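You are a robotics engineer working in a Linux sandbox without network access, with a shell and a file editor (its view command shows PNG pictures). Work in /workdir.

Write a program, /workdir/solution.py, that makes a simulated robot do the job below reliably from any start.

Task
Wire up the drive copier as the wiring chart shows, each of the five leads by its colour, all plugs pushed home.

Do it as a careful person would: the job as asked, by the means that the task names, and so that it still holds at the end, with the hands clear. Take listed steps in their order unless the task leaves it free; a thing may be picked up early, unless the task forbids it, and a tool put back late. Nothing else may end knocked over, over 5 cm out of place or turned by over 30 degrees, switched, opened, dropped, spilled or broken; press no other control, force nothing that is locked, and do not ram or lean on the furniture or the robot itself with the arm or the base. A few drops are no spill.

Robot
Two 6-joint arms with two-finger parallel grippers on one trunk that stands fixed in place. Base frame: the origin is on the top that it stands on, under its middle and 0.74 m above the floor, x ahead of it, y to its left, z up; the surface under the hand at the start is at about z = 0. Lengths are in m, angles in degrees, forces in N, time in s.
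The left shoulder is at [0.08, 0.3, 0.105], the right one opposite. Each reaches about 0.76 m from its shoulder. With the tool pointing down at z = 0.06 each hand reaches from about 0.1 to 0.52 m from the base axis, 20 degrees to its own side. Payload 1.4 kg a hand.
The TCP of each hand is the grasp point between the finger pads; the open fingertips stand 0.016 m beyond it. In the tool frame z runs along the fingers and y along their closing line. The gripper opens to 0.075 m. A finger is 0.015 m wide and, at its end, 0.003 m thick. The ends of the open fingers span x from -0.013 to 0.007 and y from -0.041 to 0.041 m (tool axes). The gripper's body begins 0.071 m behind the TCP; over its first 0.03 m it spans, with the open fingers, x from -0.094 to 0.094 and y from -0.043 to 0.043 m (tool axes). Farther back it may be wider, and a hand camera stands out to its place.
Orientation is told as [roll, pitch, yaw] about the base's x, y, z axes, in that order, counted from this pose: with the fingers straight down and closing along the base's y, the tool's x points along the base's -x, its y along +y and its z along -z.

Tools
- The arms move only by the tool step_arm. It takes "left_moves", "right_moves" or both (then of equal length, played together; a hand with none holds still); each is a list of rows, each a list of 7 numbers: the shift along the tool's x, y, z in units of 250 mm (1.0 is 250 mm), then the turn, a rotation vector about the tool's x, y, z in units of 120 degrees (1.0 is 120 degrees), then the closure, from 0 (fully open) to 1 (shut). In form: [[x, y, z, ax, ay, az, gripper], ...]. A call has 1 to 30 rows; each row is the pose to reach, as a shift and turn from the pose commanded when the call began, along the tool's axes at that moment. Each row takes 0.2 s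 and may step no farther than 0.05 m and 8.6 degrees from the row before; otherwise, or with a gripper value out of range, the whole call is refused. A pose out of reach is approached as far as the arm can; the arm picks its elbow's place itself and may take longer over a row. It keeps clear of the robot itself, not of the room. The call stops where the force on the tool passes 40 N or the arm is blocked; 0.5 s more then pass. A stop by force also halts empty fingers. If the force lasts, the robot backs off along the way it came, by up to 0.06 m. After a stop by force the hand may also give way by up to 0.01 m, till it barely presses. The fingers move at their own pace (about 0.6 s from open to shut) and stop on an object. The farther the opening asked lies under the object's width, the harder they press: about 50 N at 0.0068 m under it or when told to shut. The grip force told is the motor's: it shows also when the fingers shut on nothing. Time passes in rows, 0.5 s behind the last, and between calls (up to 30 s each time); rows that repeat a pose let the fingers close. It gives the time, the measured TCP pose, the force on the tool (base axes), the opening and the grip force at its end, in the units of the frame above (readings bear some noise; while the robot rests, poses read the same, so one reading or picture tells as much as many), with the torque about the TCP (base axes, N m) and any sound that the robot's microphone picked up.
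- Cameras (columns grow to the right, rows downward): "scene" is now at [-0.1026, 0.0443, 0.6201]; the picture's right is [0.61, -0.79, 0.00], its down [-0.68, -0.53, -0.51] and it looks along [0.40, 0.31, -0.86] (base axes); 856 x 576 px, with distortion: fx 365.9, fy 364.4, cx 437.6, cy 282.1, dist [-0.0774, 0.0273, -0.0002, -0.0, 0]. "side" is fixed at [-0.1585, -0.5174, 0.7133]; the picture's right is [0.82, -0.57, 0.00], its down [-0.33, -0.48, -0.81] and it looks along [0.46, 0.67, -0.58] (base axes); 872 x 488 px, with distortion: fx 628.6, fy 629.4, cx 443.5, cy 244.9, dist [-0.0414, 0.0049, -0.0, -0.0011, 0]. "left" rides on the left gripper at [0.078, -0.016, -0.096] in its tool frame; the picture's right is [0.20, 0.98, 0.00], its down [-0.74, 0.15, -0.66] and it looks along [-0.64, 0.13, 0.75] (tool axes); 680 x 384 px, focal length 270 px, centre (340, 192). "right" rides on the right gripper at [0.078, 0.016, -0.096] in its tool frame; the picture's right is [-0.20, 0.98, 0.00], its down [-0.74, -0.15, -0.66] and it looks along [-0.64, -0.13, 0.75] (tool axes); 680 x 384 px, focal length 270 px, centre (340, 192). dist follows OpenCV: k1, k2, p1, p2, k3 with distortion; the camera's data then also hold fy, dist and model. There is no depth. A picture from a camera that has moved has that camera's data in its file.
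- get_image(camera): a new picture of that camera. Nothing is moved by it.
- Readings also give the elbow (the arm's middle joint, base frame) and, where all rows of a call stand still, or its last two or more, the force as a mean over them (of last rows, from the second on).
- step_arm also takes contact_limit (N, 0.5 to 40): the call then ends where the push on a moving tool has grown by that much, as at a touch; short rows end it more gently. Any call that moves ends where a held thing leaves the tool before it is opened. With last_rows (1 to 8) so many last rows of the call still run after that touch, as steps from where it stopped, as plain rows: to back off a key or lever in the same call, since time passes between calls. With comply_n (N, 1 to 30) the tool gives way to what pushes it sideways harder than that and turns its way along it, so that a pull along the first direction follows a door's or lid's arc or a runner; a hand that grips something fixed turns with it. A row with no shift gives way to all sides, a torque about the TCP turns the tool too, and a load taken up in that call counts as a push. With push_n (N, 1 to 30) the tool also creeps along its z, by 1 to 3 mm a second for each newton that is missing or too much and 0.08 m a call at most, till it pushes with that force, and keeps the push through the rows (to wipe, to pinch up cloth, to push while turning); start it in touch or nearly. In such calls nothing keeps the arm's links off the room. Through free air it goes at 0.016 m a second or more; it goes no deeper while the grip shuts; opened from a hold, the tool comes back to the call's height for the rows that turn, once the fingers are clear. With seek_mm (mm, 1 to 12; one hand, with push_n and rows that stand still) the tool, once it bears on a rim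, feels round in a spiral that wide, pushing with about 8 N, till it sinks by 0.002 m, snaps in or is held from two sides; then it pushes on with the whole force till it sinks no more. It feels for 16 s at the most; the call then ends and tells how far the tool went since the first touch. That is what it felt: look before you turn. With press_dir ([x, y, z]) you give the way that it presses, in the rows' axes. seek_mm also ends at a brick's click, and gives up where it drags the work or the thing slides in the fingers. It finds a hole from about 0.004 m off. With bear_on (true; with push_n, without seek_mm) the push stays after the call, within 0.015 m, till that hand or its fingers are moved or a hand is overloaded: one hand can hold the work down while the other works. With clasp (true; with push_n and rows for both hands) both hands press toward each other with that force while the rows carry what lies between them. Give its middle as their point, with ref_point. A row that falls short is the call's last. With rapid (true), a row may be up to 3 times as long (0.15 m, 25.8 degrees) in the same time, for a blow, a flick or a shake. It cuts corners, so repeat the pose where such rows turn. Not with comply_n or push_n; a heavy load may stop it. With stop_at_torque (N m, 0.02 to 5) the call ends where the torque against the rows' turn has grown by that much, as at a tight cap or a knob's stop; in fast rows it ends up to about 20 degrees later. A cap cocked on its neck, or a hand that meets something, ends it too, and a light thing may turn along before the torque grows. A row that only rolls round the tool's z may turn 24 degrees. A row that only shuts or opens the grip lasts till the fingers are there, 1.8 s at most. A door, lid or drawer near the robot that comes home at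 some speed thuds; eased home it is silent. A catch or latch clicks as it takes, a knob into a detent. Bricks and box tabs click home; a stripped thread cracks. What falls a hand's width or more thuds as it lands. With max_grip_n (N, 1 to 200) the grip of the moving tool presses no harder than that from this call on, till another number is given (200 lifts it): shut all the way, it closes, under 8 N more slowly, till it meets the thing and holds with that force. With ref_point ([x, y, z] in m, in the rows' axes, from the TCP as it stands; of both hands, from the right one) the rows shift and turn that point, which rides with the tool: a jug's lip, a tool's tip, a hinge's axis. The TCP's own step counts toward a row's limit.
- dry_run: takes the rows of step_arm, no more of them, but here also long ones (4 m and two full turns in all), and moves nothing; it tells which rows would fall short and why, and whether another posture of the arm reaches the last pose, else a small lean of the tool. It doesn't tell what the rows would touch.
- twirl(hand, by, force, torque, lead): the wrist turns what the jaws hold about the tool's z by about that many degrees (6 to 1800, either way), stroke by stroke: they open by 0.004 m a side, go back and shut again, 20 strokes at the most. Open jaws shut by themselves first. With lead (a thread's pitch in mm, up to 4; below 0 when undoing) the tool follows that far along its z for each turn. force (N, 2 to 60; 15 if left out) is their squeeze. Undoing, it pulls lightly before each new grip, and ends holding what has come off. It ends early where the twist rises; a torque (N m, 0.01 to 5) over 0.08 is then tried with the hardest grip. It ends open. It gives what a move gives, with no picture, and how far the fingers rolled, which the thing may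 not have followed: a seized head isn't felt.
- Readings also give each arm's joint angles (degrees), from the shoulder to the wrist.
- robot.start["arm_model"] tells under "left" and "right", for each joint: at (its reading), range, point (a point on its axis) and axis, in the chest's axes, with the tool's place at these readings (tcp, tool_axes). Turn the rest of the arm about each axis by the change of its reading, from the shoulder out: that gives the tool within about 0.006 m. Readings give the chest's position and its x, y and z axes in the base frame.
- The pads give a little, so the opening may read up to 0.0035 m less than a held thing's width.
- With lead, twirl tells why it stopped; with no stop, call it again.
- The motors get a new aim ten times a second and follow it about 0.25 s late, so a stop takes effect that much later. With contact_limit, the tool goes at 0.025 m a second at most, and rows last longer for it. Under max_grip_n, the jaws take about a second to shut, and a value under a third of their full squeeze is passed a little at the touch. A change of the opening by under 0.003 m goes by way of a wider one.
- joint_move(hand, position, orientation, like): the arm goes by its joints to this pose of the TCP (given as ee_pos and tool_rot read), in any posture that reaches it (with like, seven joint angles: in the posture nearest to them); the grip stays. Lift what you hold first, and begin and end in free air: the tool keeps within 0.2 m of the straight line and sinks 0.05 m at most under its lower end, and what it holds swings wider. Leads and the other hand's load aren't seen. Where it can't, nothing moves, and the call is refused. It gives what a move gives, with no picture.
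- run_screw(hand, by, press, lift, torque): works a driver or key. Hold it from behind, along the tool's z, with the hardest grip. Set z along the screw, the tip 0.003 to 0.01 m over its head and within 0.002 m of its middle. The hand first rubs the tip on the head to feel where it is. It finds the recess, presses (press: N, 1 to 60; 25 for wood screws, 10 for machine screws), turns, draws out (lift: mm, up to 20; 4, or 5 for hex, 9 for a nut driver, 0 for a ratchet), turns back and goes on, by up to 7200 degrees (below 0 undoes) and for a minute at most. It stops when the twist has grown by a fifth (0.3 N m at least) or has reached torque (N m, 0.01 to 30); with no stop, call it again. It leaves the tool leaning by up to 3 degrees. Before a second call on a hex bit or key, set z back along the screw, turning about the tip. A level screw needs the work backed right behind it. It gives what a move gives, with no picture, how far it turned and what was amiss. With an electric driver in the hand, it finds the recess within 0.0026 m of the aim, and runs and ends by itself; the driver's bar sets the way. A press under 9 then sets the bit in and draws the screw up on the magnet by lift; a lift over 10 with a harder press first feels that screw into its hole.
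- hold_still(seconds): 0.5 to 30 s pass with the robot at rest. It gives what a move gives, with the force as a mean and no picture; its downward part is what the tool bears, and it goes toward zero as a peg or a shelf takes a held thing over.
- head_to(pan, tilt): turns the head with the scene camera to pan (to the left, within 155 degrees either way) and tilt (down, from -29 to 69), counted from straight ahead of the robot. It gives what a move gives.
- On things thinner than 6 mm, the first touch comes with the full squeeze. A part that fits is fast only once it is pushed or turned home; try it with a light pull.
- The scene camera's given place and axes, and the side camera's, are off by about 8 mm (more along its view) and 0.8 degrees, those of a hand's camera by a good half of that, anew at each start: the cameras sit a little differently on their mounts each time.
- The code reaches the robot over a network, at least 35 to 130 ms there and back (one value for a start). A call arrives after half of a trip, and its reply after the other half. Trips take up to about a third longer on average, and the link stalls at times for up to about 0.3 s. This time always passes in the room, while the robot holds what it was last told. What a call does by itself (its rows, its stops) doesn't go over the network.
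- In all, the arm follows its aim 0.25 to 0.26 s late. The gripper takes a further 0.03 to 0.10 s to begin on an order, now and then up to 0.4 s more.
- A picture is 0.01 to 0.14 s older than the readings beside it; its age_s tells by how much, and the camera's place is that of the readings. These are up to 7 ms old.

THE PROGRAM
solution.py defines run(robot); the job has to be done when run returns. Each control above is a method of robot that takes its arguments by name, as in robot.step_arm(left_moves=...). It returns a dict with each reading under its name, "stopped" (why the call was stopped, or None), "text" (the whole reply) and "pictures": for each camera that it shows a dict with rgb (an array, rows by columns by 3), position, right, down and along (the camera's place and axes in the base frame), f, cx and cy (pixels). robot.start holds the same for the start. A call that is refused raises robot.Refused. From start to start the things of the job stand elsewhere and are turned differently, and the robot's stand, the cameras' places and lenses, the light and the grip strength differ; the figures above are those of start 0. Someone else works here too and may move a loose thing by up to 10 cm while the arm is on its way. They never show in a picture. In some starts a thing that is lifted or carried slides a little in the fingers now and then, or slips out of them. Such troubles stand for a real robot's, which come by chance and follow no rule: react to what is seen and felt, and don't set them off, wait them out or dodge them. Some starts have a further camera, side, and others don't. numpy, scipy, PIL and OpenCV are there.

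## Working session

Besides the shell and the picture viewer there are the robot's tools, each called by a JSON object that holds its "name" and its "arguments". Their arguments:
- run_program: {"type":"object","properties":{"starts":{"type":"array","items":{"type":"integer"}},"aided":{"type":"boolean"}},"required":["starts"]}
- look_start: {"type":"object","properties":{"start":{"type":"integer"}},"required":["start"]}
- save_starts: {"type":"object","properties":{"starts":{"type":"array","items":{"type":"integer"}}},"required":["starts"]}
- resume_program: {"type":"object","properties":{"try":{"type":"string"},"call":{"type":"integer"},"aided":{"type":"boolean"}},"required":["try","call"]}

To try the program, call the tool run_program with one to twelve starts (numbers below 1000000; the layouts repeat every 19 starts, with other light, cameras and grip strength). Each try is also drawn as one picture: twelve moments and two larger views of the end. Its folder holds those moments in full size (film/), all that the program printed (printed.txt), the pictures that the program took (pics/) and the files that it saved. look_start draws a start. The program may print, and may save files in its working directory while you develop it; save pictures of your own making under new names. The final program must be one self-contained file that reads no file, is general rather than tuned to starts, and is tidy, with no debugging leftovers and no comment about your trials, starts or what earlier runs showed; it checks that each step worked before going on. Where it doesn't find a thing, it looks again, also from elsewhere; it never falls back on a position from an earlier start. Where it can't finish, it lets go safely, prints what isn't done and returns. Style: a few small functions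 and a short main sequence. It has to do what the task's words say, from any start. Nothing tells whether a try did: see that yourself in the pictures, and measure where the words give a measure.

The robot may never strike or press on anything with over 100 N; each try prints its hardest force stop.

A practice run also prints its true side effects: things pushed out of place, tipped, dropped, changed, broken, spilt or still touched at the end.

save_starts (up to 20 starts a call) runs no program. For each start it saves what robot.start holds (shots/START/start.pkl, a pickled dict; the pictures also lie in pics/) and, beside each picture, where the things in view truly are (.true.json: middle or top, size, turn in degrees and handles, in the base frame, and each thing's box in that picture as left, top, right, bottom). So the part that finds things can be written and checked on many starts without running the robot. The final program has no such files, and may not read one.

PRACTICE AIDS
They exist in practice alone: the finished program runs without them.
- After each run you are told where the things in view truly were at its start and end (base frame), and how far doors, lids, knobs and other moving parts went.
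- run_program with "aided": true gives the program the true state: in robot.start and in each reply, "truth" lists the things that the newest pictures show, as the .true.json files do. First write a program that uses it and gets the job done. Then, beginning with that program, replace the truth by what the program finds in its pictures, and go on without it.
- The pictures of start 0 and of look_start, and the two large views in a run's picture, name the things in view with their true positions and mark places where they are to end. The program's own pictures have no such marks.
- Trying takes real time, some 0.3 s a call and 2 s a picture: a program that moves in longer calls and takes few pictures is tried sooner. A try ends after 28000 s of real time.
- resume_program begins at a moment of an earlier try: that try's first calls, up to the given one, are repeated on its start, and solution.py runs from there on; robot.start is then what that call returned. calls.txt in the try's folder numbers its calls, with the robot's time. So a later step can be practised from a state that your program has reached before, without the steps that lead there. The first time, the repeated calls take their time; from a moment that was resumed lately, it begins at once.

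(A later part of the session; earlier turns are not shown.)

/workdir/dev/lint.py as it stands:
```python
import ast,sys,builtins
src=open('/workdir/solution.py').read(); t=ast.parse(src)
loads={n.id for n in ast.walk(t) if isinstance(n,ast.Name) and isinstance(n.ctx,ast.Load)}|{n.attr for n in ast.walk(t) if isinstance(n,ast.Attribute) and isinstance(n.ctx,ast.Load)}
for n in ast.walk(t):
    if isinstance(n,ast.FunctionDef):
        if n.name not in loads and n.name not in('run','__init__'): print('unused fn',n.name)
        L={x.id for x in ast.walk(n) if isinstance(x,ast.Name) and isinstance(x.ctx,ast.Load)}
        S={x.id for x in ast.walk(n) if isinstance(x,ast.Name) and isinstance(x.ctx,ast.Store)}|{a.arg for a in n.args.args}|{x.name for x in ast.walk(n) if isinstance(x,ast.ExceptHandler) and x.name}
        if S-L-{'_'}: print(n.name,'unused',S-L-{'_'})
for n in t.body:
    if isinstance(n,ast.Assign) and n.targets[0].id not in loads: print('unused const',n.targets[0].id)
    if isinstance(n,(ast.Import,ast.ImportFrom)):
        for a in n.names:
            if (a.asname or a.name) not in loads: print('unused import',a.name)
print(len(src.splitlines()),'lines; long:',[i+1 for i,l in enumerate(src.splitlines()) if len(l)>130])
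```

View /workdir/view/b.png

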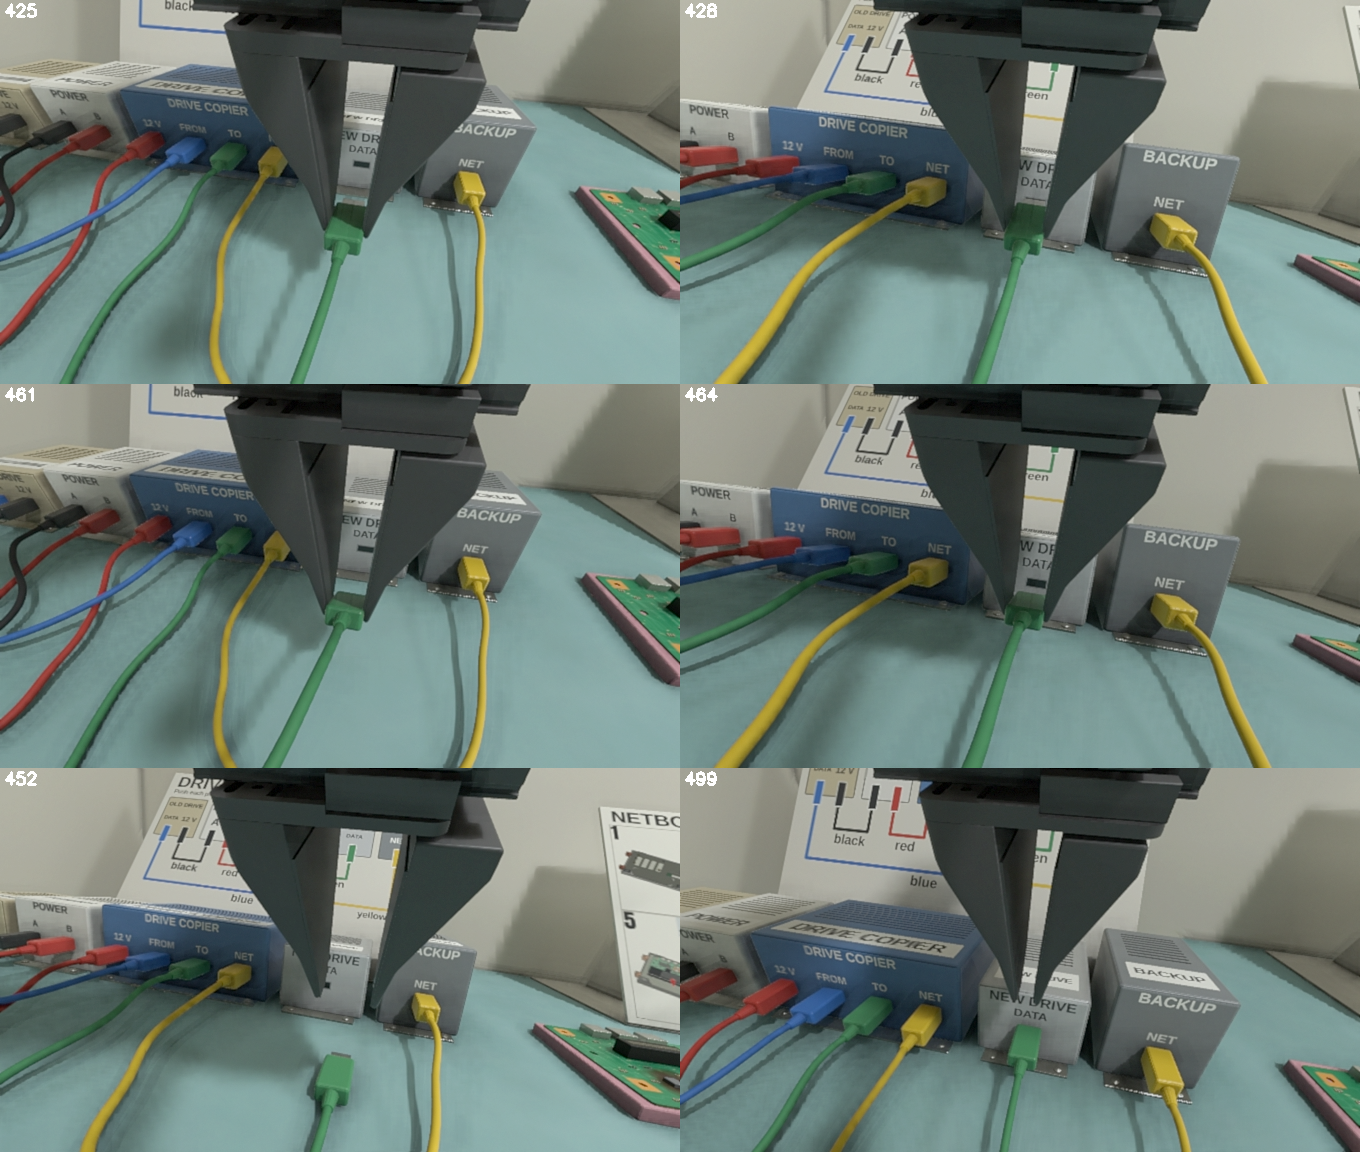

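View /workdir/view/a.png

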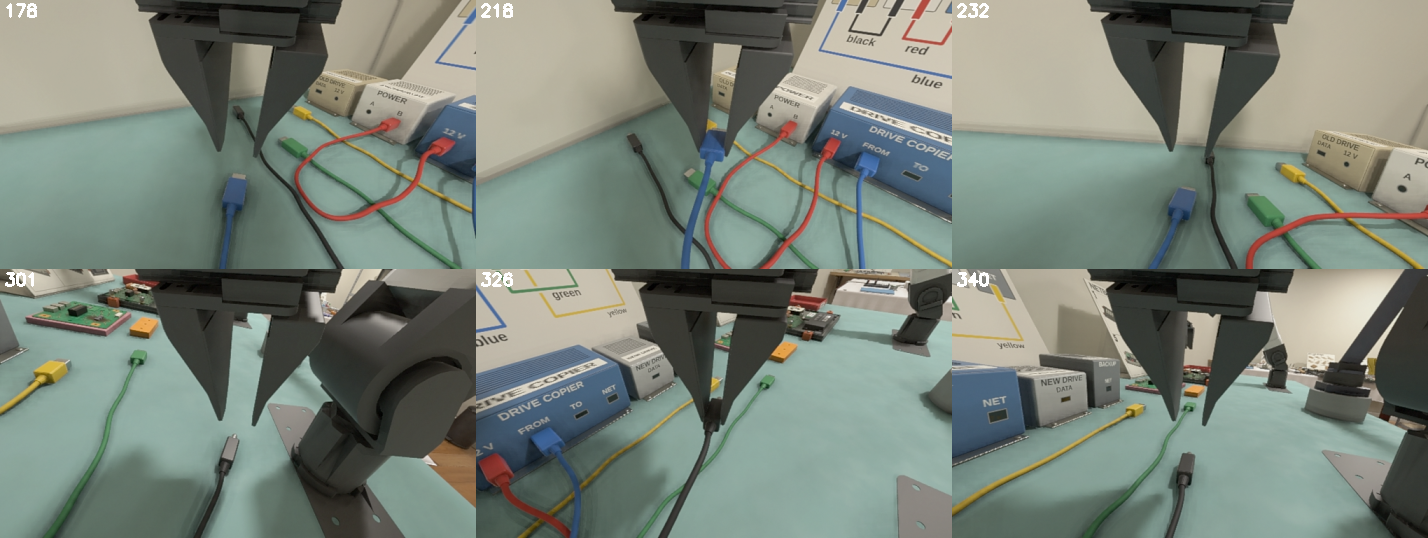

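{"name": "run_program", "arguments": {"starts": [285000,304002,323003,342006,361007,380009,418010,437011,456012,475013,494016,513017]}}

```text
start 285000: the program ran to its end; ended at 436 s after 372 calls; force stops 0; side effects: none; picture: runs/039_start285000/film.png
truly, at the start (base frame, m): yellow network lead middle [0.327, 0.345, 0.003]; yellow network plug middle [0.312, 0.542, 0.007], turned 5.0 degrees; yellow network plug middle [0.343, 0.147, 0.007], turned -175.0 degrees; red power lead middle [0.332, 0.455, 0.003]; red power plug middle [0.317, 0.652, 0.006], turned 4.0 degrees; red power plug middle [0.345, 0.258, 0.006], turned -176.0 degrees; green data lead middle [0.246, 0.27, 0.003]; green data plug middle [0.282, 0.463, 0.005], turned -18.0 degrees; green data plug middle [0.239, 0.074, 0.005], turned 180.0 degrees; black power lead middle [0.213, 0.428, 0.004]; black power plug middle [0.235, 0.624, 0.006], turned -3.0 degrees; black power plug middle [0.176, 0.235, 0.006], turned 168.0 degrees; blue data lead middle [0.188, 0.318, 0.003]; blue data plug middle [0.179, 0.515, 0.005], turned 2.0 degrees; blue data plug middle [0.196, 0.121, 0.005], turned -178.0 degrees; knurled board screw middle [0.336, -0.272, 0.02], turned -90.0 degrees
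truly, at the end (base frame, m): yellow network lead middle [0.286, 0.247, 0.012]; yellow network plug middle [0.388, 0.321, 0.026], turned -90.0 degrees; yellow network plug middle [0.388, 0.171, 0.026], turned -90.0 degrees; red power lead middle [0.282, 0.477, 0.012]; red power plug middle [0.385, 0.488, 0.026], turned -88.0 degrees; red power plug middle [0.385, 0.435, 0.026], turned -90.0 degrees; green data lead middle [0.281, 0.304, 0.013]; green data plug middle [0.385, 0.359, 0.026], turned -90.0 degrees; green data plug middle [0.385, 0.252, 0.026], turned -90.0 degrees; black power lead middle [0.295, 0.521, 0.013]; black power plug middle [0.385, 0.581, 0.026], turned -89.0 degrees; black power plug middle [0.385, 0.525, 0.026], turned -89.0 degrees; blue data lead middle [0.297, 0.497, 0.015]; blue data plug middle [0.385, 0.618, 0.026], turned -88.0 degrees; blue data plug middle [0.385, 0.397, 0.026], turned -90.0 degrees; knurled board screw middle [0.336, -0.272, 0.02], turned -90.0 degrees

start 304002: the program ran to its end; ended at 443 s after 378 calls; force stops 0; side effects: none; picture: runs/039_start304002/film.png
truly, at the start (base frame, m): yellow network lead middle [0.344, 0.349, 0.003]; yellow network plug middle [0.359, 0.546, 0.007], turned 4.0 degrees; yellow network plug middle [0.313, 0.155, 0.007], turned 177.0 degrees; red power lead middle [0.333, 0.428, 0.004]; red power plug middle [0.306, 0.623, 0.006], turned 5.0 degrees; red power plug middle [0.346, 0.232, 0.006], turned -180.0 degrees; green data lead middle [0.251, 0.337, 0.003]; green data plug middle [0.246, 0.533, 0.005], turned 2.0 degrees; green data plug middle [0.258, 0.14, 0.005], turned -178.0 degrees; black power lead middle [0.2, 0.434, 0.003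]; black power plug middle [0.172, 0.63, 0.006], turned 8.0 degrees; black power plug middle [0.228, 0.239, 0.006], turned -172.0 degrees; blue data lead middle [0.177, 0.343, 0.003]; blue data plug middle [0.17, 0.54, 0.005], turned 2.0 degrees; blue data plug middle [0.182, 0.146, 0.005], turned -178.0 degrees; knurled board screw middle [0.336, -0.272, 0.02], turned -90.0 degrees
truly, at the end (base frame, m): yellow network lead middle [0.286, 0.249, 0.012]; yellow network plug middle [0.388, 0.321, 0.026], turned -90.0 degrees; yellow network plug middle [0.388, 0.171, 0.026], turned -90.0 degrees; red power lead middle [0.282, 0.448, 0.012]; red power plug middle [0.385, 0.489, 0.026], turned -90.0 degrees; red power plug middle [0.385, 0.435, 0.026], turned -90.0 degrees; green data lead middle [0.281, 0.303, 0.013]; green data plug middle [0.385, 0.359, 0.026], turned -90.0 degrees; green data plug middle [0.385, 0.252, 0.026], turned -90.0 degrees; black power lead middle [0.28, 0.55, 0.011]; black power plug middle [0.385, 0.581, 0.026], turned -90.0 degrees; black power plug middle [0.385, 0.525, 0.025], turned -90.0 degrees; blue data lead middle [0.294, 0.506, 0.017]; blue data plug middle [0.385, 0.619, 0.026], turned -88.0 degrees; blue data plug middle [0.385, 0.397, 0.026], turned -90.0 degrees; knurled board screw middle [0.336, -0.272, 0.02], turned -90.0 degrees

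start 323003: the program ran to its end; ended at 436 s after 383 calls; force stops 0; side effects: none; picture: runs/039_start323003/film.png
truly, at the start (base frame, m): yellow network lead middle [0.321, 0.323, 0.003]; yellow network plug middle [0.339, 0.52, 0.007], turned -8.0 degrees; yellow network plug middle [0.317, 0.125, 0.007], turned -179.0 degrees; red power lead middle [0.302, 0.425, 0.003]; red power plug middle [0.317, 0.622, 0.006], turned -4.0 degrees; red power plug middle [0.286, 0.229, 0.006], turned 176.0 degrees; green data lead middle [0.243, 0.387, 0.003]; green data plug middle [0.256, 0.584, 0.005], turned -4.0 degrees; green data plug middle [0.232, 0.19, 0.005], turned 176.0 degrees; black power lead middle [0.198, 0.452, 0.003]; black power plug middle [0.185, 0.649, 0.006], turned 4.0 degrees; black power plug middle [0.21, 0.255, 0.006], turned -176.0 degrees; blue data lead middle [0.147, 0.445, 0.003]; blue data plug middle [0.121, 0.64, 0.005], turned 8.0 degrees; blue data plug middle [0.172, 0.25, 0.005], turned -172.0 degrees; knurled board screw middle [0.336, -0.272, 0.02], turned -90.0 degrees
truly, at the end (base frame, m): yellow network lead middle [0.286, 0.247, 0.013]; yellow network plug middle [0.388, 0.321, 0.026], turned -90.0 degrees; yellow network plug middle [0.388, 0.171, 0.026], turned -90.0 degrees; red power lead middle [0.281, 0.451, 0.012]; red power plug middle [0.385, 0.489, 0.026], turned -90.0 degrees; red power plug middle [0.385, 0.435, 0.026], turned -90.0 degrees; green data lead middle [0.281, 0.303, 0.013]; green data plug middle [0.385, 0.359, 0.026], turned -90.0 degrees; green data plug middle [0.385, 0.252, 0.026], turned -90.0 degrees; black power lead middle [0.281, 0.541, 0.012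]; black power plug middle [0.385, 0.581, 0.026], turned -90.0 degrees; black power plug middle [0.385, 0.525, 0.026], turned -90.0 degrees; blue data lead middle [0.293, 0.503, 0.017]; blue data plug middle [0.384, 0.617, 0.026], turned -85.0 degrees; blue data plug middle [0.385, 0.397, 0.026], turned -90.0 degrees; knurled board screw middle [0.336, -0.272, 0.02], turned -90.0 degrees

start 342006: the program ran to its end; ended at 433 s after 370 calls; force stops 0; side effects: none; picture: runs/039_start342006/film.png
truly, at the start (base frame, m): yellow network lead middle [0.339, 0.332, 0.003]; yellow network plug middle [0.349, 0.529, 0.007], turned -3.0 degrees; yellow network plug middle [0.329, 0.134, 0.007], turned 177.0 degrees; red power lead middle [0.305, 0.455, 0.003]; red power plug middle [0.329, 0.651, 0.006], turned -7.0 degrees; red power plug middle [0.279, 0.26, 0.006], turned 173.0 degrees; green data lead middle [0.254, 0.357, 0.003]; green data plug middle [0.258, 0.554, 0.005], turned -1.0 degrees; green data plug middle [0.25, 0.16, 0.005], turned 179.0 degrees; black power lead middle [0.227, 0.429, 0.003]; black power plug middle [0.233, 0.626, 0.006], turned -2.0 degrees; black power plug middle [0.222, 0.232, 0.006], turned 178.0 degrees; blue data lead middle [0.162, 0.33, 0.003]; blue data plug middle [0.132, 0.525, 0.005], turned 9.0 degrees; blue data plug middle [0.191, 0.135, 0.005], turned -171.0 degrees; knurled board screw middle [0.336, -0.272, 0.02], turned -90.0 degrees
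truly, at the end (base frame, m): yellow network lead middle [0.286, 0.248, 0.013]; yellow network plug middle [0.388, 0.321, 0.026], turned -90.0 degrees; yellow network plug middle [0.388, 0.171, 0.026], turned -90.0 degrees; red power lead middle [0.282, 0.448, 0.013]; red power plug middle [0.385, 0.489, 0.026], turned -90.0 degrees; red power plug middle [0.385, 0.435, 0.026], turned -90.0 degrees; green data lead middle [0.281, 0.304, 0.013]; green data plug middle [0.385, 0.359, 0.026], turned -90.0 degrees; green data plug middle [0.385, 0.252, 0.026], turned -90.0 degrees; black power lead middle [0.284, 0.532, 0.012]; black power plug middle [0.385, 0.581, 0.025], turned -90.0 degrees; black power plug middle [0.385, 0.525, 0.026], turned -90.0 degrees; blue data lead middle [0.294, 0.507, 0.017]; blue data plug middle [0.385, 0.618, 0.026], turned -88.0 degrees; blue data plug middle [0.385, 0.397, 0.026], turned -90.0 degrees; knurled board screw middle [0.336, -0.272, 0.02], turned -90.0 degrees

start 361007: the program ran to its end; ended at 475 s after 392 calls; force stops 0; side effects: none; picture: runs/039_start361007/film.png
truly, at the start (base frame, m): yellow network lead middle [0.33, 0.435, 0.003]; yellow network plug middle [0.322, 0.633, 0.007], turned 2.0 degrees; yellow network plug middle [0.339, 0.237, 0.007], turned -178.0 degrees; red power lead middle [0.295, 0.434, 0.003]; red power plug middle [0.291, 0.631, 0.006], turned -4.0 degrees; red power plug middle [0.317, 0.238, 0.006], turned -174.0 degrees; green data lead middle [0.263, 0.275, 0.003]; green data plug middle [0.262, 0.467, 0.005], turned -21.0 degrees; green data plug middle [0.293, 0.081, 0.005], turned -176.0 degrees; black power lead middle [0.233, 0.454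, 0.003]; black power plug middle [0.249, 0.651, 0.006], turned -4.0 degrees; black power plug middle [0.218, 0.257, 0.006], turned 176.0 degrees; blue data lead middle [0.167, 0.328, 0.003]; blue data plug middle [0.115, 0.518, 0.005], turned 15.0 degrees; blue data plug middle [0.218, 0.138, 0.005], turned -165.0 degrees; knurled board screw middle [0.336, -0.272, 0.02], turned -90.0 degrees
truly, at the end (base frame, m): yellow network lead middle [0.286, 0.247, 0.013]; yellow network plug middle [0.388, 0.321, 0.026], turned -90.0 degrees; yellow network plug middle [0.388, 0.171, 0.026], turned -90.0 degrees; red power lead middle [0.288, 0.44, 0.013]; red power plug middle [0.385, 0.489, 0.026], turned -90.0 degrees; red power plug middle [0.385, 0.435, 0.026], turned -90.0 degrees; green data lead middle [0.281, 0.303, 0.013]; green data plug middle [0.385, 0.359, 0.026], turned -90.0 degrees; green data plug middle [0.385, 0.252, 0.026], turned -90.0 degrees; black power lead middle [0.28, 0.559, 0.012]; black power plug middle [0.385, 0.581, 0.026], turned -90.0 degrees; black power plug middle [0.385, 0.525, 0.026], turned -90.0 degrees; blue data lead middle [0.294, 0.504, 0.017]; blue data plug middle [0.385, 0.618, 0.026], turned -89.0 degrees; blue data plug middle [0.385, 0.397, 0.026], turned -90.0 degrees; knurled board screw middle [0.336, -0.272, 0.02], turned -90.0 degrees

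start 380009: the program ran to its end; ended at 479 s after 408 calls; force stops 0; side effects: none; picture: runs/039_start380009/film.png
truly, at the start (base frame, m): yellow network lead middle [0.354, 0.456, 0.003]; yellow network plug middle [0.35, 0.654, 0.007], turned 1.0 degrees; yellow network plug middle [0.358, 0.258, 0.007], turned -179.0 degrees; red power lead middle [0.306, 0.382, 0.003]; red power plug middle [0.315, 0.579, 0.006], turned -1.0 degrees; red power plug middle [0.305, 0.185, 0.006], turned 179.0 degrees; green data lead middle [0.299, 0.29, 0.004]; green data plug middle [0.335, 0.482, 0.005], turned -3.0 degrees; green data plug middle [0.251, 0.1, 0.005], turned 171.0 degrees; black power lead middle [0.188, 0.442, 0.003]; black power plug middle [0.144, 0.635, 0.006], turned 13.0 degrees; black power plug middle [0.232, 0.25, 0.006], turned -167.0 degrees; blue data lead middle [0.172, 0.343, 0.003]; blue data plug middle [0.187, 0.539, 0.005], turned -5.0 degrees; blue data plug middle [0.156, 0.146, 0.005], turned 175.0 degrees; knurled board screw middle [0.336, -0.272, 0.02], turned -90.0 degrees
truly, at the end (base frame, m): yellow network lead middle [0.286, 0.247, 0.013]; yellow network plug middle [0.388, 0.321, 0.026], turned -90.0 degrees; yellow network plug middle [0.388, 0.171, 0.026], turned -90.0 degrees; red power lead middle [0.294, 0.428, 0.01]; red power plug middle [0.385, 0.489, 0.026], turned -90.0 degrees; red power plug middle [0.385, 0.435, 0.026], turned -89.0 degrees; green data lead middle [0.281, 0.303, 0.013]; green data plug middle [0.385, 0.359, 0.025], turned -90.0 degrees; green data plug middle [0.385, 0.252, 0.026], turned -90.0 degrees; black power lead middle [0.28, 0.557, 0.013];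 black power plug middle [0.385, 0.581, 0.025], turned -90.0 degrees; black power plug middle [0.385, 0.525, 0.026], turned -90.0 degrees; blue data lead middle [0.295, 0.507, 0.013]; blue data plug middle [0.385, 0.619, 0.026], turned -88.0 degrees; blue data plug middle [0.385, 0.397, 0.026], turned -90.0 degrees; knurled board screw middle [0.336, -0.272, 0.02], turned -90.0 degrees

start 418010: the program ran to its end; ended at 516 s after 440 calls; force stops 0; side effects: none; picture: runs/039_start418010/film.png
truly, at the start (base frame, m): yellow network lead middle [0.349, 0.314, 0.003]; yellow network plug middle [0.362, 0.512, 0.007], turned -4.0 degrees; yellow network plug middle [0.336, 0.116, 0.007], turned 176.0 degrees; red power lead middle [0.304, 0.371, 0.003]; red power plug middle [0.307, 0.568, 0.006], turned -1.0 degrees; red power plug middle [0.3, 0.174, 0.006], turned 179.0 degrees; green data lead middle [0.264, 0.297, 0.003]; green data plug middle [0.25, 0.494, 0.005], turned 4.0 degrees; green data plug middle [0.279, 0.101, 0.005], turned -176.0 degrees; black power lead middle [0.236, 0.43, 0.003]; black power plug middle [0.246, 0.627, 0.006], turned -3.0 degrees; black power plug middle [0.227, 0.233, 0.006], turned 177.0 degrees; blue data lead middle [0.179, 0.334, 0.003]; blue data plug middle [0.185, 0.531, 0.005], turned -2.0 degrees; blue data plug middle [0.171, 0.137, 0.005], turned 178.0 degrees; knurled board screw middle [0.336, -0.272, 0.02], turned -90.0 degrees
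truly, at the end (base frame, m): yellow network lead middle [0.286, 0.248, 0.012]; yellow network plug middle [0.388, 0.321, 0.026], turned -90.0 degrees; yellow network plug middle [0.388, 0.171, 0.026], turned -90.0 degrees; red power lead middle [0.282, 0.444, 0.012]; red power plug middle [0.385, 0.489, 0.026], turned -90.0 degrees; red power plug middle [0.385, 0.435, 0.026], turned -90.0 degrees; green data lead middle [0.281, 0.303, 0.013]; green data plug middle [0.385, 0.359, 0.026], turned -90.0 degrees; green data plug middle [0.385, 0.252, 0.026], turned -90.0 degrees; black power lead middle [0.28, 0.559, 0.012]; black power plug middle [0.385, 0.581, 0.026], turned -90.0 degrees; black power plug middle [0.385, 0.525, 0.026], turned -90.0 degrees; blue data lead middle [0.294, 0.506, 0.017]; blue data plug middle [0.385, 0.619, 0.026], turned -88.0 degrees; blue data plug middle [0.385, 0.397, 0.026], turned -90.0 degrees; knurled board screw middle [0.336, -0.272, 0.02], turned -90.0 degrees

start 437011: the program ran to its end; ended at 458 s after 397 calls; force stops 0; side effects: none; picture: runs/039_start437011/film.png
truly, at the start (base frame, m): yellow network lead middle [0.361, 0.342, 0.003]; yellow network plug middle [0.364, 0.54, 0.007], turned -1.0 degrees; yellow network plug middle [0.358, 0.144, 0.007], turned 179.0 degrees; red power lead middle [0.293, 0.43, 0.003]; red power plug middle [0.302, 0.627, 0.006], turned -3.0 degrees; red power plug middle [0.282, 0.233, 0.006], turned 177.0 degrees; green data lead middle [0.229, 0.275, 0.003]; green data plug middle [0.27, 0.467, 0.005], turned -11.0 degrees; green data plug middle [0.195, 0.082, 0.005], turned 175.0 degrees; black power lead middle [0.223, 0.414, 0.003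]; black power plug middle [0.226, 0.612, 0.006], turned -1.0 degrees; black power plug middle [0.226, 0.217, 0.006], turned -175.0 degrees; blue data lead middle [0.15, 0.328, 0.003]; blue data plug middle [0.177, 0.523, 0.005], turned -8.0 degrees; blue data plug middle [0.121, 0.133, 0.005], turned 172.0 degrees; knurled board screw middle [0.336, -0.272, 0.02], turned -90.0 degrees
truly, at the end (base frame, m): yellow network lead middle [0.286, 0.247, 0.012]; yellow network plug middle [0.388, 0.321, 0.026], turned -90.0 degrees; yellow network plug middle [0.388, 0.171, 0.026], turned -90.0 degrees; red power lead middle [0.281, 0.452, 0.012]; red power plug middle [0.385, 0.489, 0.026], turned -90.0 degrees; red power plug middle [0.385, 0.435, 0.026], turned -90.0 degrees; green data lead middle [0.281, 0.303, 0.012]; green data plug middle [0.385, 0.359, 0.026], turned -90.0 degrees; green data plug middle [0.385, 0.252, 0.025], turned -90.0 degrees; black power lead middle [0.28, 0.557, 0.012]; black power plug middle [0.385, 0.581, 0.026], turned -90.0 degrees; black power plug middle [0.385, 0.525, 0.026], turned -90.0 degrees; blue data lead middle [0.294, 0.506, 0.017]; blue data plug middle [0.385, 0.618, 0.026], turned -88.0 degrees; blue data plug middle [0.385, 0.397, 0.026], turned -90.0 degrees; knurled board screw middle [0.336, -0.272, 0.02], turned -90.0 degrees

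start 456012: the program ran to its end; ended at 460 s after 379 calls; force stops 0; side effects: none; picture: runs/039_start456012/film.png
truly, at the start (base frame, m): yellow network lead middle [0.36, 0.35, 0.003]; yellow network plug middle [0.36, 0.548, 0.007], turned 0.0 degrees; yellow network plug middle [0.36, 0.152, 0.007], turned 180.0 degrees; red power lead middle [0.276, 0.426, 0.003]; red power plug middle [0.261, 0.623, 0.006], turned 4.0 degrees; red power plug middle [0.289, 0.229, 0.006], turned -176.0 degrees; green data lead middle [0.238, 0.322, 0.003]; green data plug middle [0.25, 0.518, 0.005], turned -3.0 degrees; green data plug middle [0.227, 0.125, 0.005], turned 177.0 degrees; black power lead middle [0.219, 0.407, 0.003]; black power plug middle [0.218, 0.604, 0.006], turned 0.0 degrees; black power plug middle [0.22, 0.21, 0.006], turned -180.0 degrees; blue data lead middle [0.175, 0.411, 0.003]; blue data plug middle [0.178, 0.608, 0.005], turned -1.0 degrees; blue data plug middle [0.17, 0.214, 0.005], turned 179.0 degrees; knurled board screw middle [0.336, -0.272, 0.02], turned -90.0 degrees
truly, at the end (base frame, m): yellow network lead middle [0.286, 0.248, 0.012]; yellow network plug middle [0.388, 0.321, 0.026], turned -90.0 degrees; yellow network plug middle [0.388, 0.171, 0.026], turned -90.0 degrees; red power lead middle [0.282, 0.446, 0.012]; red power plug middle [0.385, 0.489, 0.025], turned -90.0 degrees; red power plug middle [0.385, 0.435, 0.026], turned -90.0 degrees; green data lead middle [0.281, 0.303, 0.014]; green data plug middle [0.385, 0.359, 0.026], turned -90.0 degrees; green data plug middle [0.385, 0.252, 0.026], turned -90.0 degrees; black power lead middle [0.28, 0.546, 0.011]; black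 power plug middle [0.385, 0.581, 0.026], turned -90.0 degrees; black power plug middle [0.385, 0.525, 0.026], turned -90.0 degrees; blue data lead middle [0.294, 0.506, 0.016]; blue data plug middle [0.385, 0.618, 0.026], turned -88.0 degrees; blue data plug middle [0.385, 0.397, 0.026], turned -90.0 degrees; knurled board screw middle [0.336, -0.272, 0.02], turned -90.0 degrees

start 475013: the program ran to its end; ended at 466 s after 402 calls; force stops 0; side effects: none; picture: runs/039_start475013/film.png
truly, at the start (base frame, m): yellow network lead middle [0.339, 0.3, 0.003]; yellow network plug middle [0.341, 0.498, 0.007], turned -3.0 degrees; yellow network plug middle [0.344, 0.102, 0.007], turned -178.0 degrees; red power lead middle [0.297, 0.356, 0.003]; red power plug middle [0.289, 0.553, 0.006], turned 2.0 degrees; red power plug middle [0.305, 0.16, 0.006], turned -173.0 degrees; green data lead middle [0.258, 0.326, 0.003]; green data plug middle [0.25, 0.522, 0.005], turned 2.0 degrees; green data plug middle [0.267, 0.129, 0.005], turned -178.0 degrees; black power lead middle [0.323, 0.423, 0.003]; black power plug middle [0.338, 0.62, 0.006], turned -4.0 degrees; black power plug middle [0.311, 0.227, 0.006], turned 179.0 degrees; blue data lead middle [0.187, 0.441, 0.003]; blue data plug middle [0.204, 0.637, 0.005], turned -5.0 degrees; blue data plug middle [0.168, 0.245, 0.005], turned 175.0 degrees; knurled board screw middle [0.336, -0.272, 0.02], turned -90.0 degrees
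truly, at the end (base frame, m): yellow network lead middle [0.286, 0.248, 0.012]; yellow network plug middle [0.388, 0.321, 0.026], turned -90.0 degrees; yellow network plug middle [0.388, 0.171, 0.026], turned -90.0 degrees; red power lead middle [0.285, 0.436, 0.012]; red power plug middle [0.385, 0.489, 0.025], turned -90.0 degrees; red power plug middle [0.385, 0.435, 0.026], turned -90.0 degrees; green data lead middle [0.281, 0.304, 0.012]; green data plug middle [0.385, 0.359, 0.025], turned -90.0 degrees; green data plug middle [0.385, 0.252, 0.025], turned -90.0 degrees; black power lead middle [0.305, 0.507, 0.011]; black power plug middle [0.385, 0.58, 0.026], turned -87.0 degrees; black power plug middle [0.385, 0.525, 0.026], turned -90.0 degrees; blue data lead middle [0.294, 0.506, 0.014]; blue data plug middle [0.385, 0.618, 0.026], turned -88.0 degrees; blue data plug middle [0.385, 0.397, 0.026], turned -90.0 degrees; knurled board screw middle [0.336, -0.272, 0.02], turned -90.0 degrees

start 494016: the program ran to its end; ended at 448 s after 376 calls; force stops 0; side effects: none; picture: runs/039_start494016/film.png
truly, at the start (base frame, m): yellow network lead middle [0.339, 0.43, 0.003]; yellow network plug middle [0.349, 0.628, 0.007], turned -1.0 degrees; yellow network plug middle [0.303, 0.238, 0.007], turned 162.0 degrees; red power lead middle [0.354, 0.313, 0.003]; red power plug middle [0.365, 0.51, 0.006], turned -4.0 degrees; red power plug middle [0.339, 0.116, 0.006], turned 176.0 degrees; green data lead middle [0.27, 0.36, 0.003]; green data plug middle [0.256, 0.556, 0.007], turned 5.0 degrees; green data plug middle [0.287, 0.164, 0.005], turned -174.0 degrees; black power lead middle [0.241, 0.437, 0.003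]; black power plug middle [0.254, 0.634, 0.006], turned -6.0 degrees; black power plug middle [0.231, 0.24, 0.006], turned 177.0 degrees; blue data lead middle [0.188, 0.314, 0.003]; blue data plug middle [0.192, 0.511, 0.005], turned -1.0 degrees; blue data plug middle [0.182, 0.117, 0.005], turned 179.0 degrees; knurled board screw middle [0.336, -0.272, 0.02], turned -90.0 degrees
truly, at the end (base frame, m): yellow network lead middle [0.286, 0.249, 0.013]; yellow network plug middle [0.388, 0.321, 0.026], turned -90.0 degrees; yellow network plug middle [0.388, 0.171, 0.026], turned -90.0 degrees; red power lead middle [0.286, 0.481, 0.012]; red power plug middle [0.385, 0.489, 0.026], turned -90.0 degrees; red power plug middle [0.385, 0.435, 0.026], turned -90.0 degrees; green data lead middle [0.281, 0.303, 0.013]; green data plug middle [0.385, 0.359, 0.026], turned -90.0 degrees; green data plug middle [0.385, 0.252, 0.026], turned -90.0 degrees; black power lead middle [0.292, 0.521, 0.012]; black power plug middle [0.385, 0.581, 0.025], turned -90.0 degrees; black power plug middle [0.385, 0.525, 0.026], turned -90.0 degrees; blue data lead middle [0.294, 0.506, 0.016]; blue data plug middle [0.385, 0.618, 0.026], turned -88.0 degrees; blue data plug middle [0.385, 0.397, 0.025], turned -90.0 degrees; knurled board screw middle [0.336, -0.272, 0.02], turned -90.0 degrees

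start 513017: the program ran to its end; ended at 467 s after 389 calls; force stops 0; side effects: none; picture: runs/039_start513017/film.png
truly, at the start (base frame, m): yellow network lead middle [0.348, 0.416, 0.003]; yellow network plug middle [0.345, 0.614, 0.007], turned 1.0 degrees; yellow network plug middle [0.35, 0.218, 0.007], turned -179.0 degrees; red power lead middle [0.333, 0.323, 0.003]; red power plug middle [0.315, 0.519, 0.006], turned 9.0 degrees; red power plug middle [0.333, 0.126, 0.006], turned 179.0 degrees; green data lead middle [0.233, 0.366, 0.003]; green data plug middle [0.243, 0.562, 0.005], turned -3.0 degrees; green data plug middle [0.224, 0.169, 0.005], turned 176.0 degrees; black power lead middle [0.193, 0.435, 0.003]; black power plug middle [0.17, 0.631, 0.006], turned 7.0 degrees; black power plug middle [0.217, 0.24, 0.006], turned -173.0 degrees; blue data lead middle [0.168, 0.27, 0.003]; blue data plug middle [0.211, 0.462, 0.005], turned -15.0 degrees; blue data plug middle [0.134, 0.076, 0.005], turned 170.0 degrees; knurled board screw middle [0.336, -0.272, 0.02], turned -90.0 degrees
truly, at the end (base frame, m): yellow network lead middle [0.286, 0.248, 0.013]; yellow network plug middle [0.388, 0.321, 0.026], turned -90.0 degrees; yellow network plug middle [0.388, 0.171, 0.026], turned -90.0 degrees; red power lead middle [0.284, 0.442, 0.012]; red power plug middle [0.385, 0.489, 0.026], turned -90.0 degrees; red power plug middle [0.385, 0.435, 0.026], turned -90.0 degrees; green data lead middle [0.281, 0.304, 0.012]; green data plug middle [0.385, 0.359, 0.026], turned -90.0 degrees; green data plug middle [0.385, 0.252, 0.025], turned -90.0 degrees; black power lead middle [0.283, 0.536, 0.013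]; black power plug middle [0.385, 0.581, 0.025], turned -90.0 degrees; black power plug middle [0.385, 0.525, 0.026], turned -90.0 degrees; blue data lead middle [0.295, 0.506, 0.014]; blue data plug middle [0.385, 0.619, 0.026], turned -89.0 degrees; blue data plug middle [0.385, 0.397, 0.026], turned -90.0 degrees; knurled board screw middle [0.336, -0.272, 0.02], turned -90.0 degrees
```

```bash
cd /workdir && cat runs/039_*/printed.txt | wc -c; python3 dev/tl.py '039*'; cmp solution.py runs/039_start323003/solution.py && echo same; python3 - <<'E'
import cv2,glob,numpy as np
ims=[]
for r in ('039_start323003','038_start3812','039_start361007','037_start3806'):
    fs=sorted(glob.glob(f'runs/{r}/pics/*_left.png'))
    im=cv2.imread(fs[-10])[::-1,::-1][190:330,220:380]; im=np.uint8((im/255.)**.7*255).copy()
    im=cv2.resize(im,None,fx=4,fy=4,interpolation=cv2.INTER_CUBIC)
    cv2.putText(im,r,(4,16),0,.55,(255,255,255),2); ims.append(im)
cv2.imwrite('view/a.png',np.vstack([np.hstack(ims[:2]),np.hstack(ims[2:])]))
E
```

```text
0
039_start285000 h h P hx2 s3 h P hx2 s4 h P hx2 s5 h P hx2 s0 h P hx2 s1 h P hx2 s2 h L(256) h P hx2 s9 h P hx2 s7 h P hx2 s6 h P hx2 s8 I1x2 I2 I3 I4 I5 I6 I7 I8 I9
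039_start304002 h h P hx2 s3 h P hx2 s4 h P hx2 s1 h P hx2 s2 h P hx2 s5x3 h P hx2 s0 h L(257) h P hx2 s9 h P hx2 s7 h P hx2 s6 h P s8x3 I1x2 I2 I3 I4 I5 I6 I7 I8 I9
039_start323003 h h P hx3 h P hx3 h P hx3 h P hx3 h P hx9 h P hx3 h L(257) h P hx3 h P hx3 h P hx3 h P hx3 I0x2 I2 I3 I4 I5 I6 I7 I8 I9
039_start342006 h h P hx2 s3 h P hx2 s4 h P hx2 s1 h P hx2 s2 h P hx2 s5 h P hx2 s0 h L(250) h P hx2 s9 h P hx2 s7 h P hx2 s6 h P hx2 s8 I1x2 I2 I3 I4 I5 I6 I7 I8 I9
039_start361007 h h P hx2 s3 h P hx2 s4 h P hx2 s1x4 hx2 P hx2 s2 h P hx2 s5x3 h P hx2 s0 h L(278) h P hx2 s9 h P hx2 s7 h P hx2 s6 h P hx2 s8 I1x2 I2 I3 I4 I5 I6 I7 I8 I9
039_start380009 h h P hx2 s3 h P hx2 s4 h P hx2 s5 h P hx2 s0 h P hx2 s1x5 I1x2 h P hx2 s2 h L(291) h P hx2 s9 h P hx2 s7 h P hx2 s6 h P s8x3 I1x2 I2 I3 I4 I5 I6 I7 I8 I9
039_start418010 h h P hx2 s3 h P hx2 s4 h P s1x3 h P hx2 s2 h P hx2 s5 h P s0x3 h L(262) h P hx2 s9 h P hx2 s7 h P hx2 s6x5 L(377) I6 h P hx2 s6 h P hx2 s8 I1x2 I2 I3 I4 I5 I6 I7 I8 I9
039_start437011 h h P hx2 s3 h P hx2 s4 h P hx2 s1 h P hx2 s2 h P hx2 s5x6 h P hx2 s0 h L(277) h P hx2 s9 h P hx2 s7 h P hx2 s6 h P hx2 s8x3 I1x2 I2 I3 I4 I5 I6 I7 I8 I9
039_start456012 h h P hx2 s3 h P hx2 s4 h P hx2 s1 h P hx2 s2 h P hx2 s0 h P hx2 s5 h L(255) h P hx2 s9 h P hx2 s7x3 h P hx2 s6x3 h P s8x3 I1x2 I2 I3 I4 I5 I6 I7 I8 I9
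039_start475013 h h P hx2 s1 h P s2x3 h P s3x3 h P hx2 s4 h P s0x3 h L(227) h P hx2 s5x3 h L(286) h P hx2 s9 h P hx2 s7 h P hx2 s6 h P hx2 s8 I1x2 I2 I3 I4 I5 I6 I7 I8 I9
039_start494016 h h P hx3 hx5 h P hx3 h P hx3 hx5 h P hx3 hx2 h P hx3 hx5 hx5 hx5 I0x2 I2x2 hx5 I9
039_start513017 h h P hx2 s3 h P hx2 s4 h P hx2 s5 h P hx2 s0 h P s1x3 hx2 P hx2 s2 h L(259) h P hx2 s9 h P hx2 s7x3 h P s6x3 h P hx2 s8 I1x2 I2 I3 I4 I5 I6 I7 I8 I9
same
```

View /workdir/view/a.png

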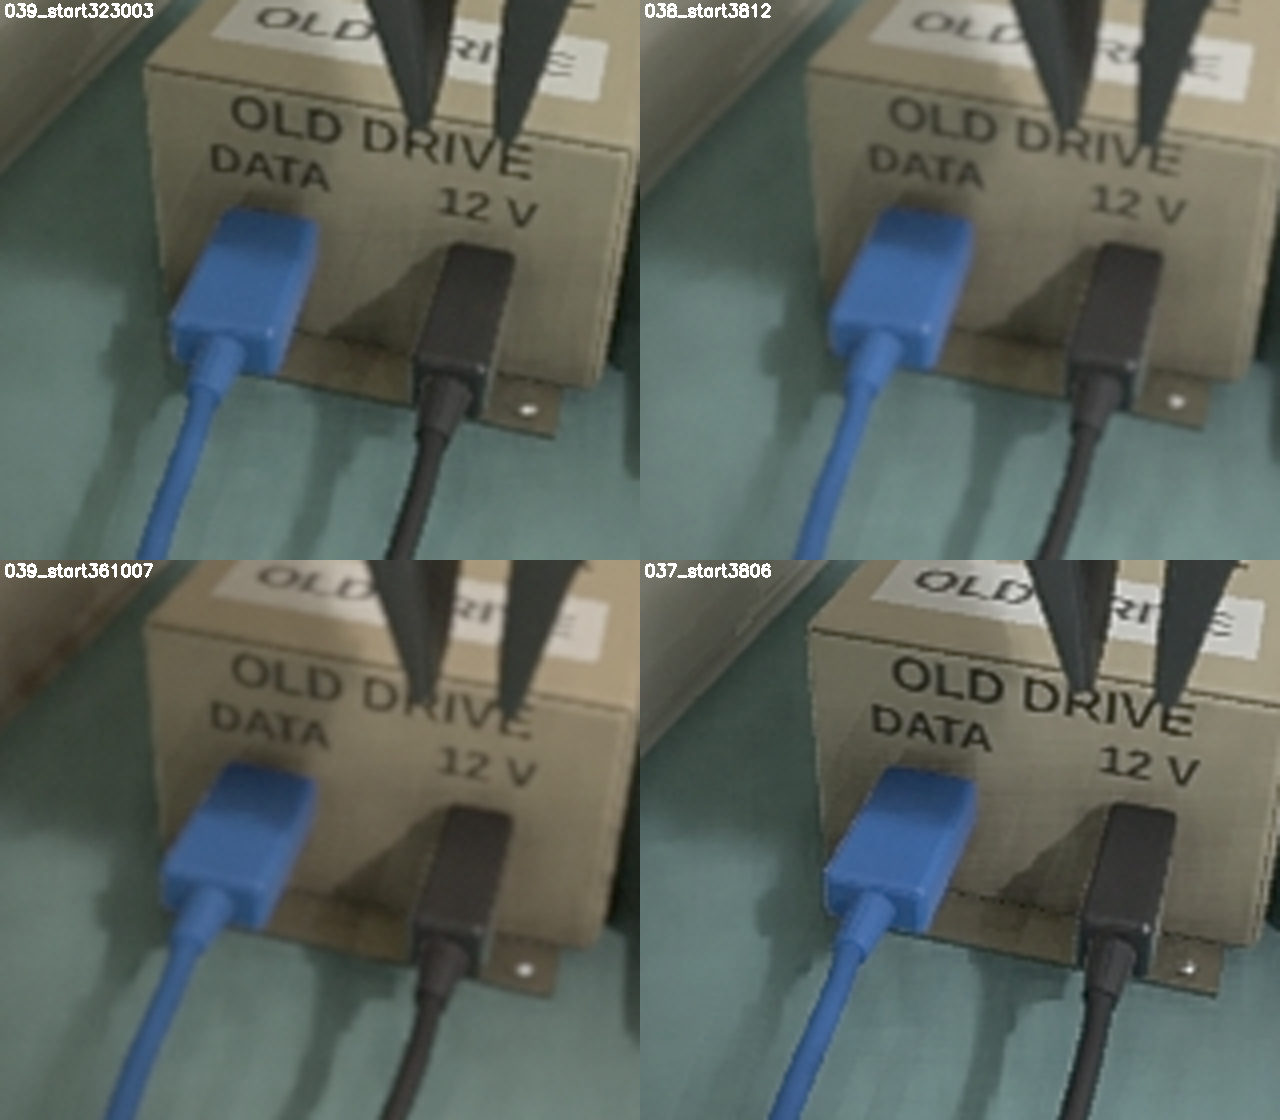

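```bash
cd /workdir && python3 dev/tl.py 039_start380009 v | cut -c1-420; python3 dev/tl.py 039_start418010 v | cut -c250-700; ls runs/039_start380009/pics | grep left.png | sed 's/_left.png//' | awk '$1>170 && $1<250' | tr '\n' ' '; echo; ls runs/039_start418010/pics | grep left.png | sed 's/_left.png//' | awk '$1>335 && $1<425' | tr '\n' ' '
```

```text
039_start380009 h(32) h(57) P h(70) h(71) s3@74 h(87) P h(100) h(101) s4@107 h(125) P h(143) h(144) s5@148 h(161) P h(176) h(177) s0@181 h(193) P h(208) h(209) s1x5@213 I1x2@229 h(250) P h(265) h(266) s2@269 h(281) L(291) h(308) P h(323) h(324) s9@328 h(340) P h(352) h(353) s7@357 h(369) P h(381) h(382) s6@385 h(397) P s8x3@410 I1x2@420 I2@426 I3@429 I4@433 I5@436 I6@439 I7@442 I8@445 I9@448
341) P h(354) h(355) s6x5@358 L(377) I6@391 h(399) P h(413) h(415) s6@418 h(429) P h(443) h(444) s8@447 I1x2@454 I2@460 I3@463 I4@466 I5@469 I6@472 I7@475 I8@478 I9@481
173 176 177 181 188 193 205 208 209 213 215 217 220 223 229 241 245 
336 341 351 354 355 358 360 362 366 368 377 391 394 399 410 413 415 418 424 
```

```bash
cd /workdir && python3 - <<'E'
import cv2,numpy as np
rows=[]
for r,ns in (('039_start380009',(213,217,220,223)),('039_start380009',(229,241,420,423)),('039_start418010',(358,362,366,368)),('039_start418010',(377,399,418,472))):
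    ims=[]
    for n in ns:
        im=cv2.imread(f'runs/{r}/pics/{n:03d}_left.png')[::-1,::-1][140:330,230:450]; im=np.uint8((im/255.)**.7*255).copy()
        im=cv2.resize(im,None,fx=1.5,fy=1.5,interpolation=cv2.INTER_CUBIC)
        cv2.putText(im,f'{r[9:]}:{n}',(4,16),0,.55,(255,255,255),2); ims.append(im)
    rows.append(np.hstack(ims))
cv2.imwrite('view/a.png',np.vstack(rows))
E
```

```text
(no output)
```

View /workdir/view/a.png

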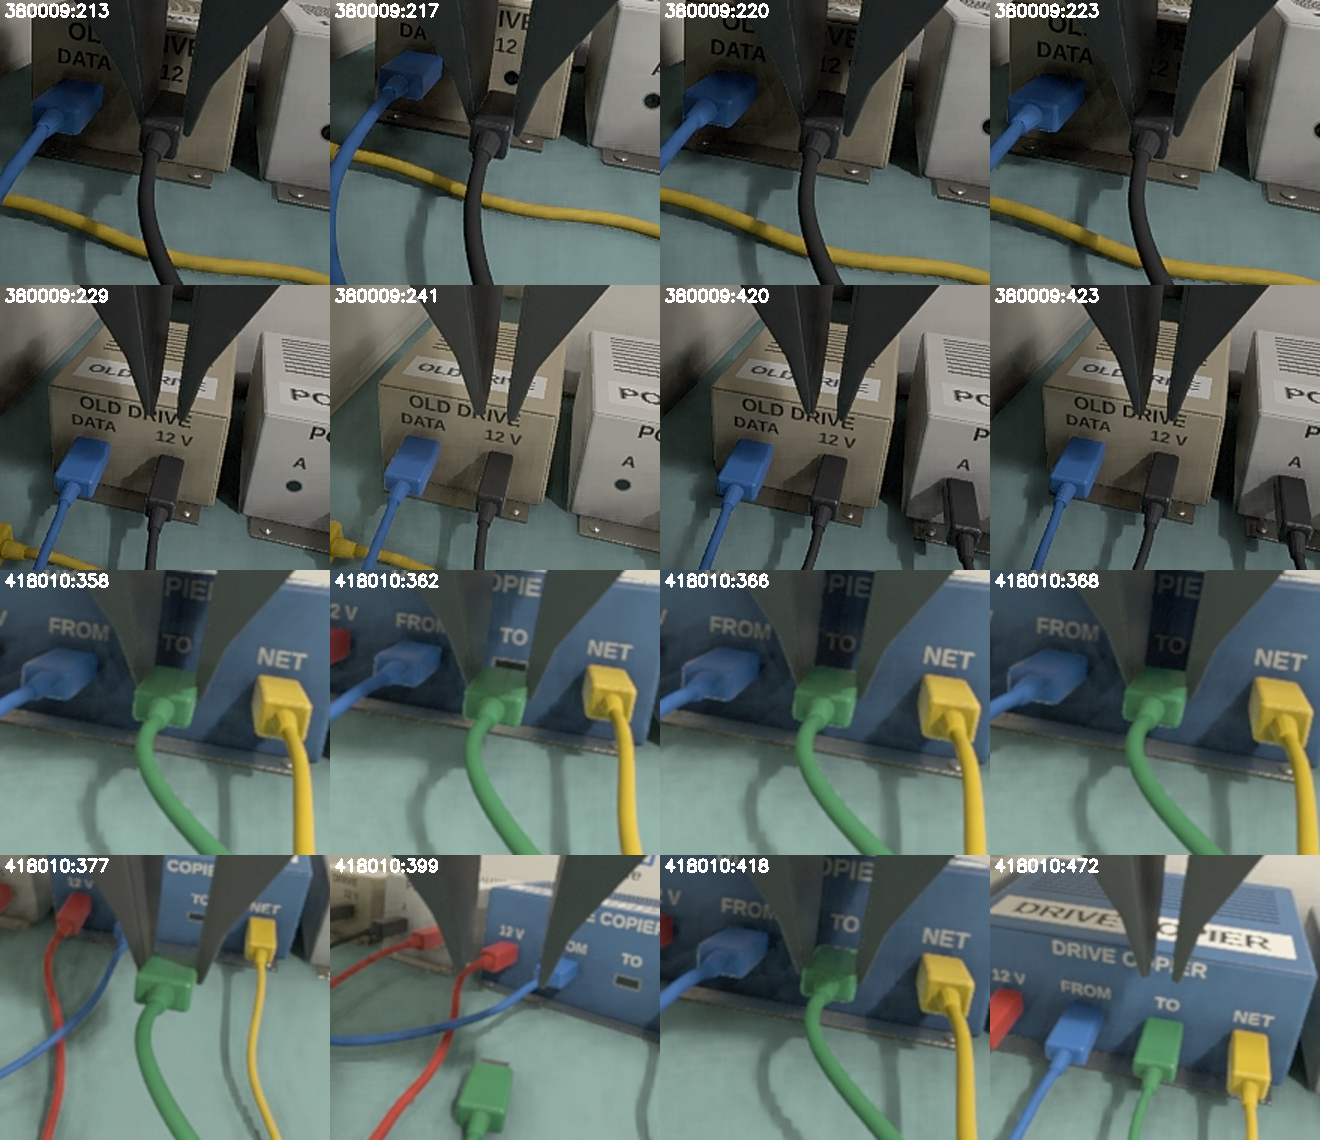

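```bash
cd /workdir && cmp solution.py release3.py && cmp solution.py runs/038_start3812/solution.py && cmp solution.py runs/039_start513017/solution.py && python3 dev/lint.py && grep -c '#D' solution.py; python3 -c "
import glob; print(sorted({int(d.split('start')[1])%19 for d in glob.glob('runs/03[89]_*')}))"
```

```text
1150 lines; long: []
0
[0, 1, 2, 3, 4, 5, 6, 7, 8, 9, 10, 11, 12, 13, 14, 15, 16, 17, 18]
```

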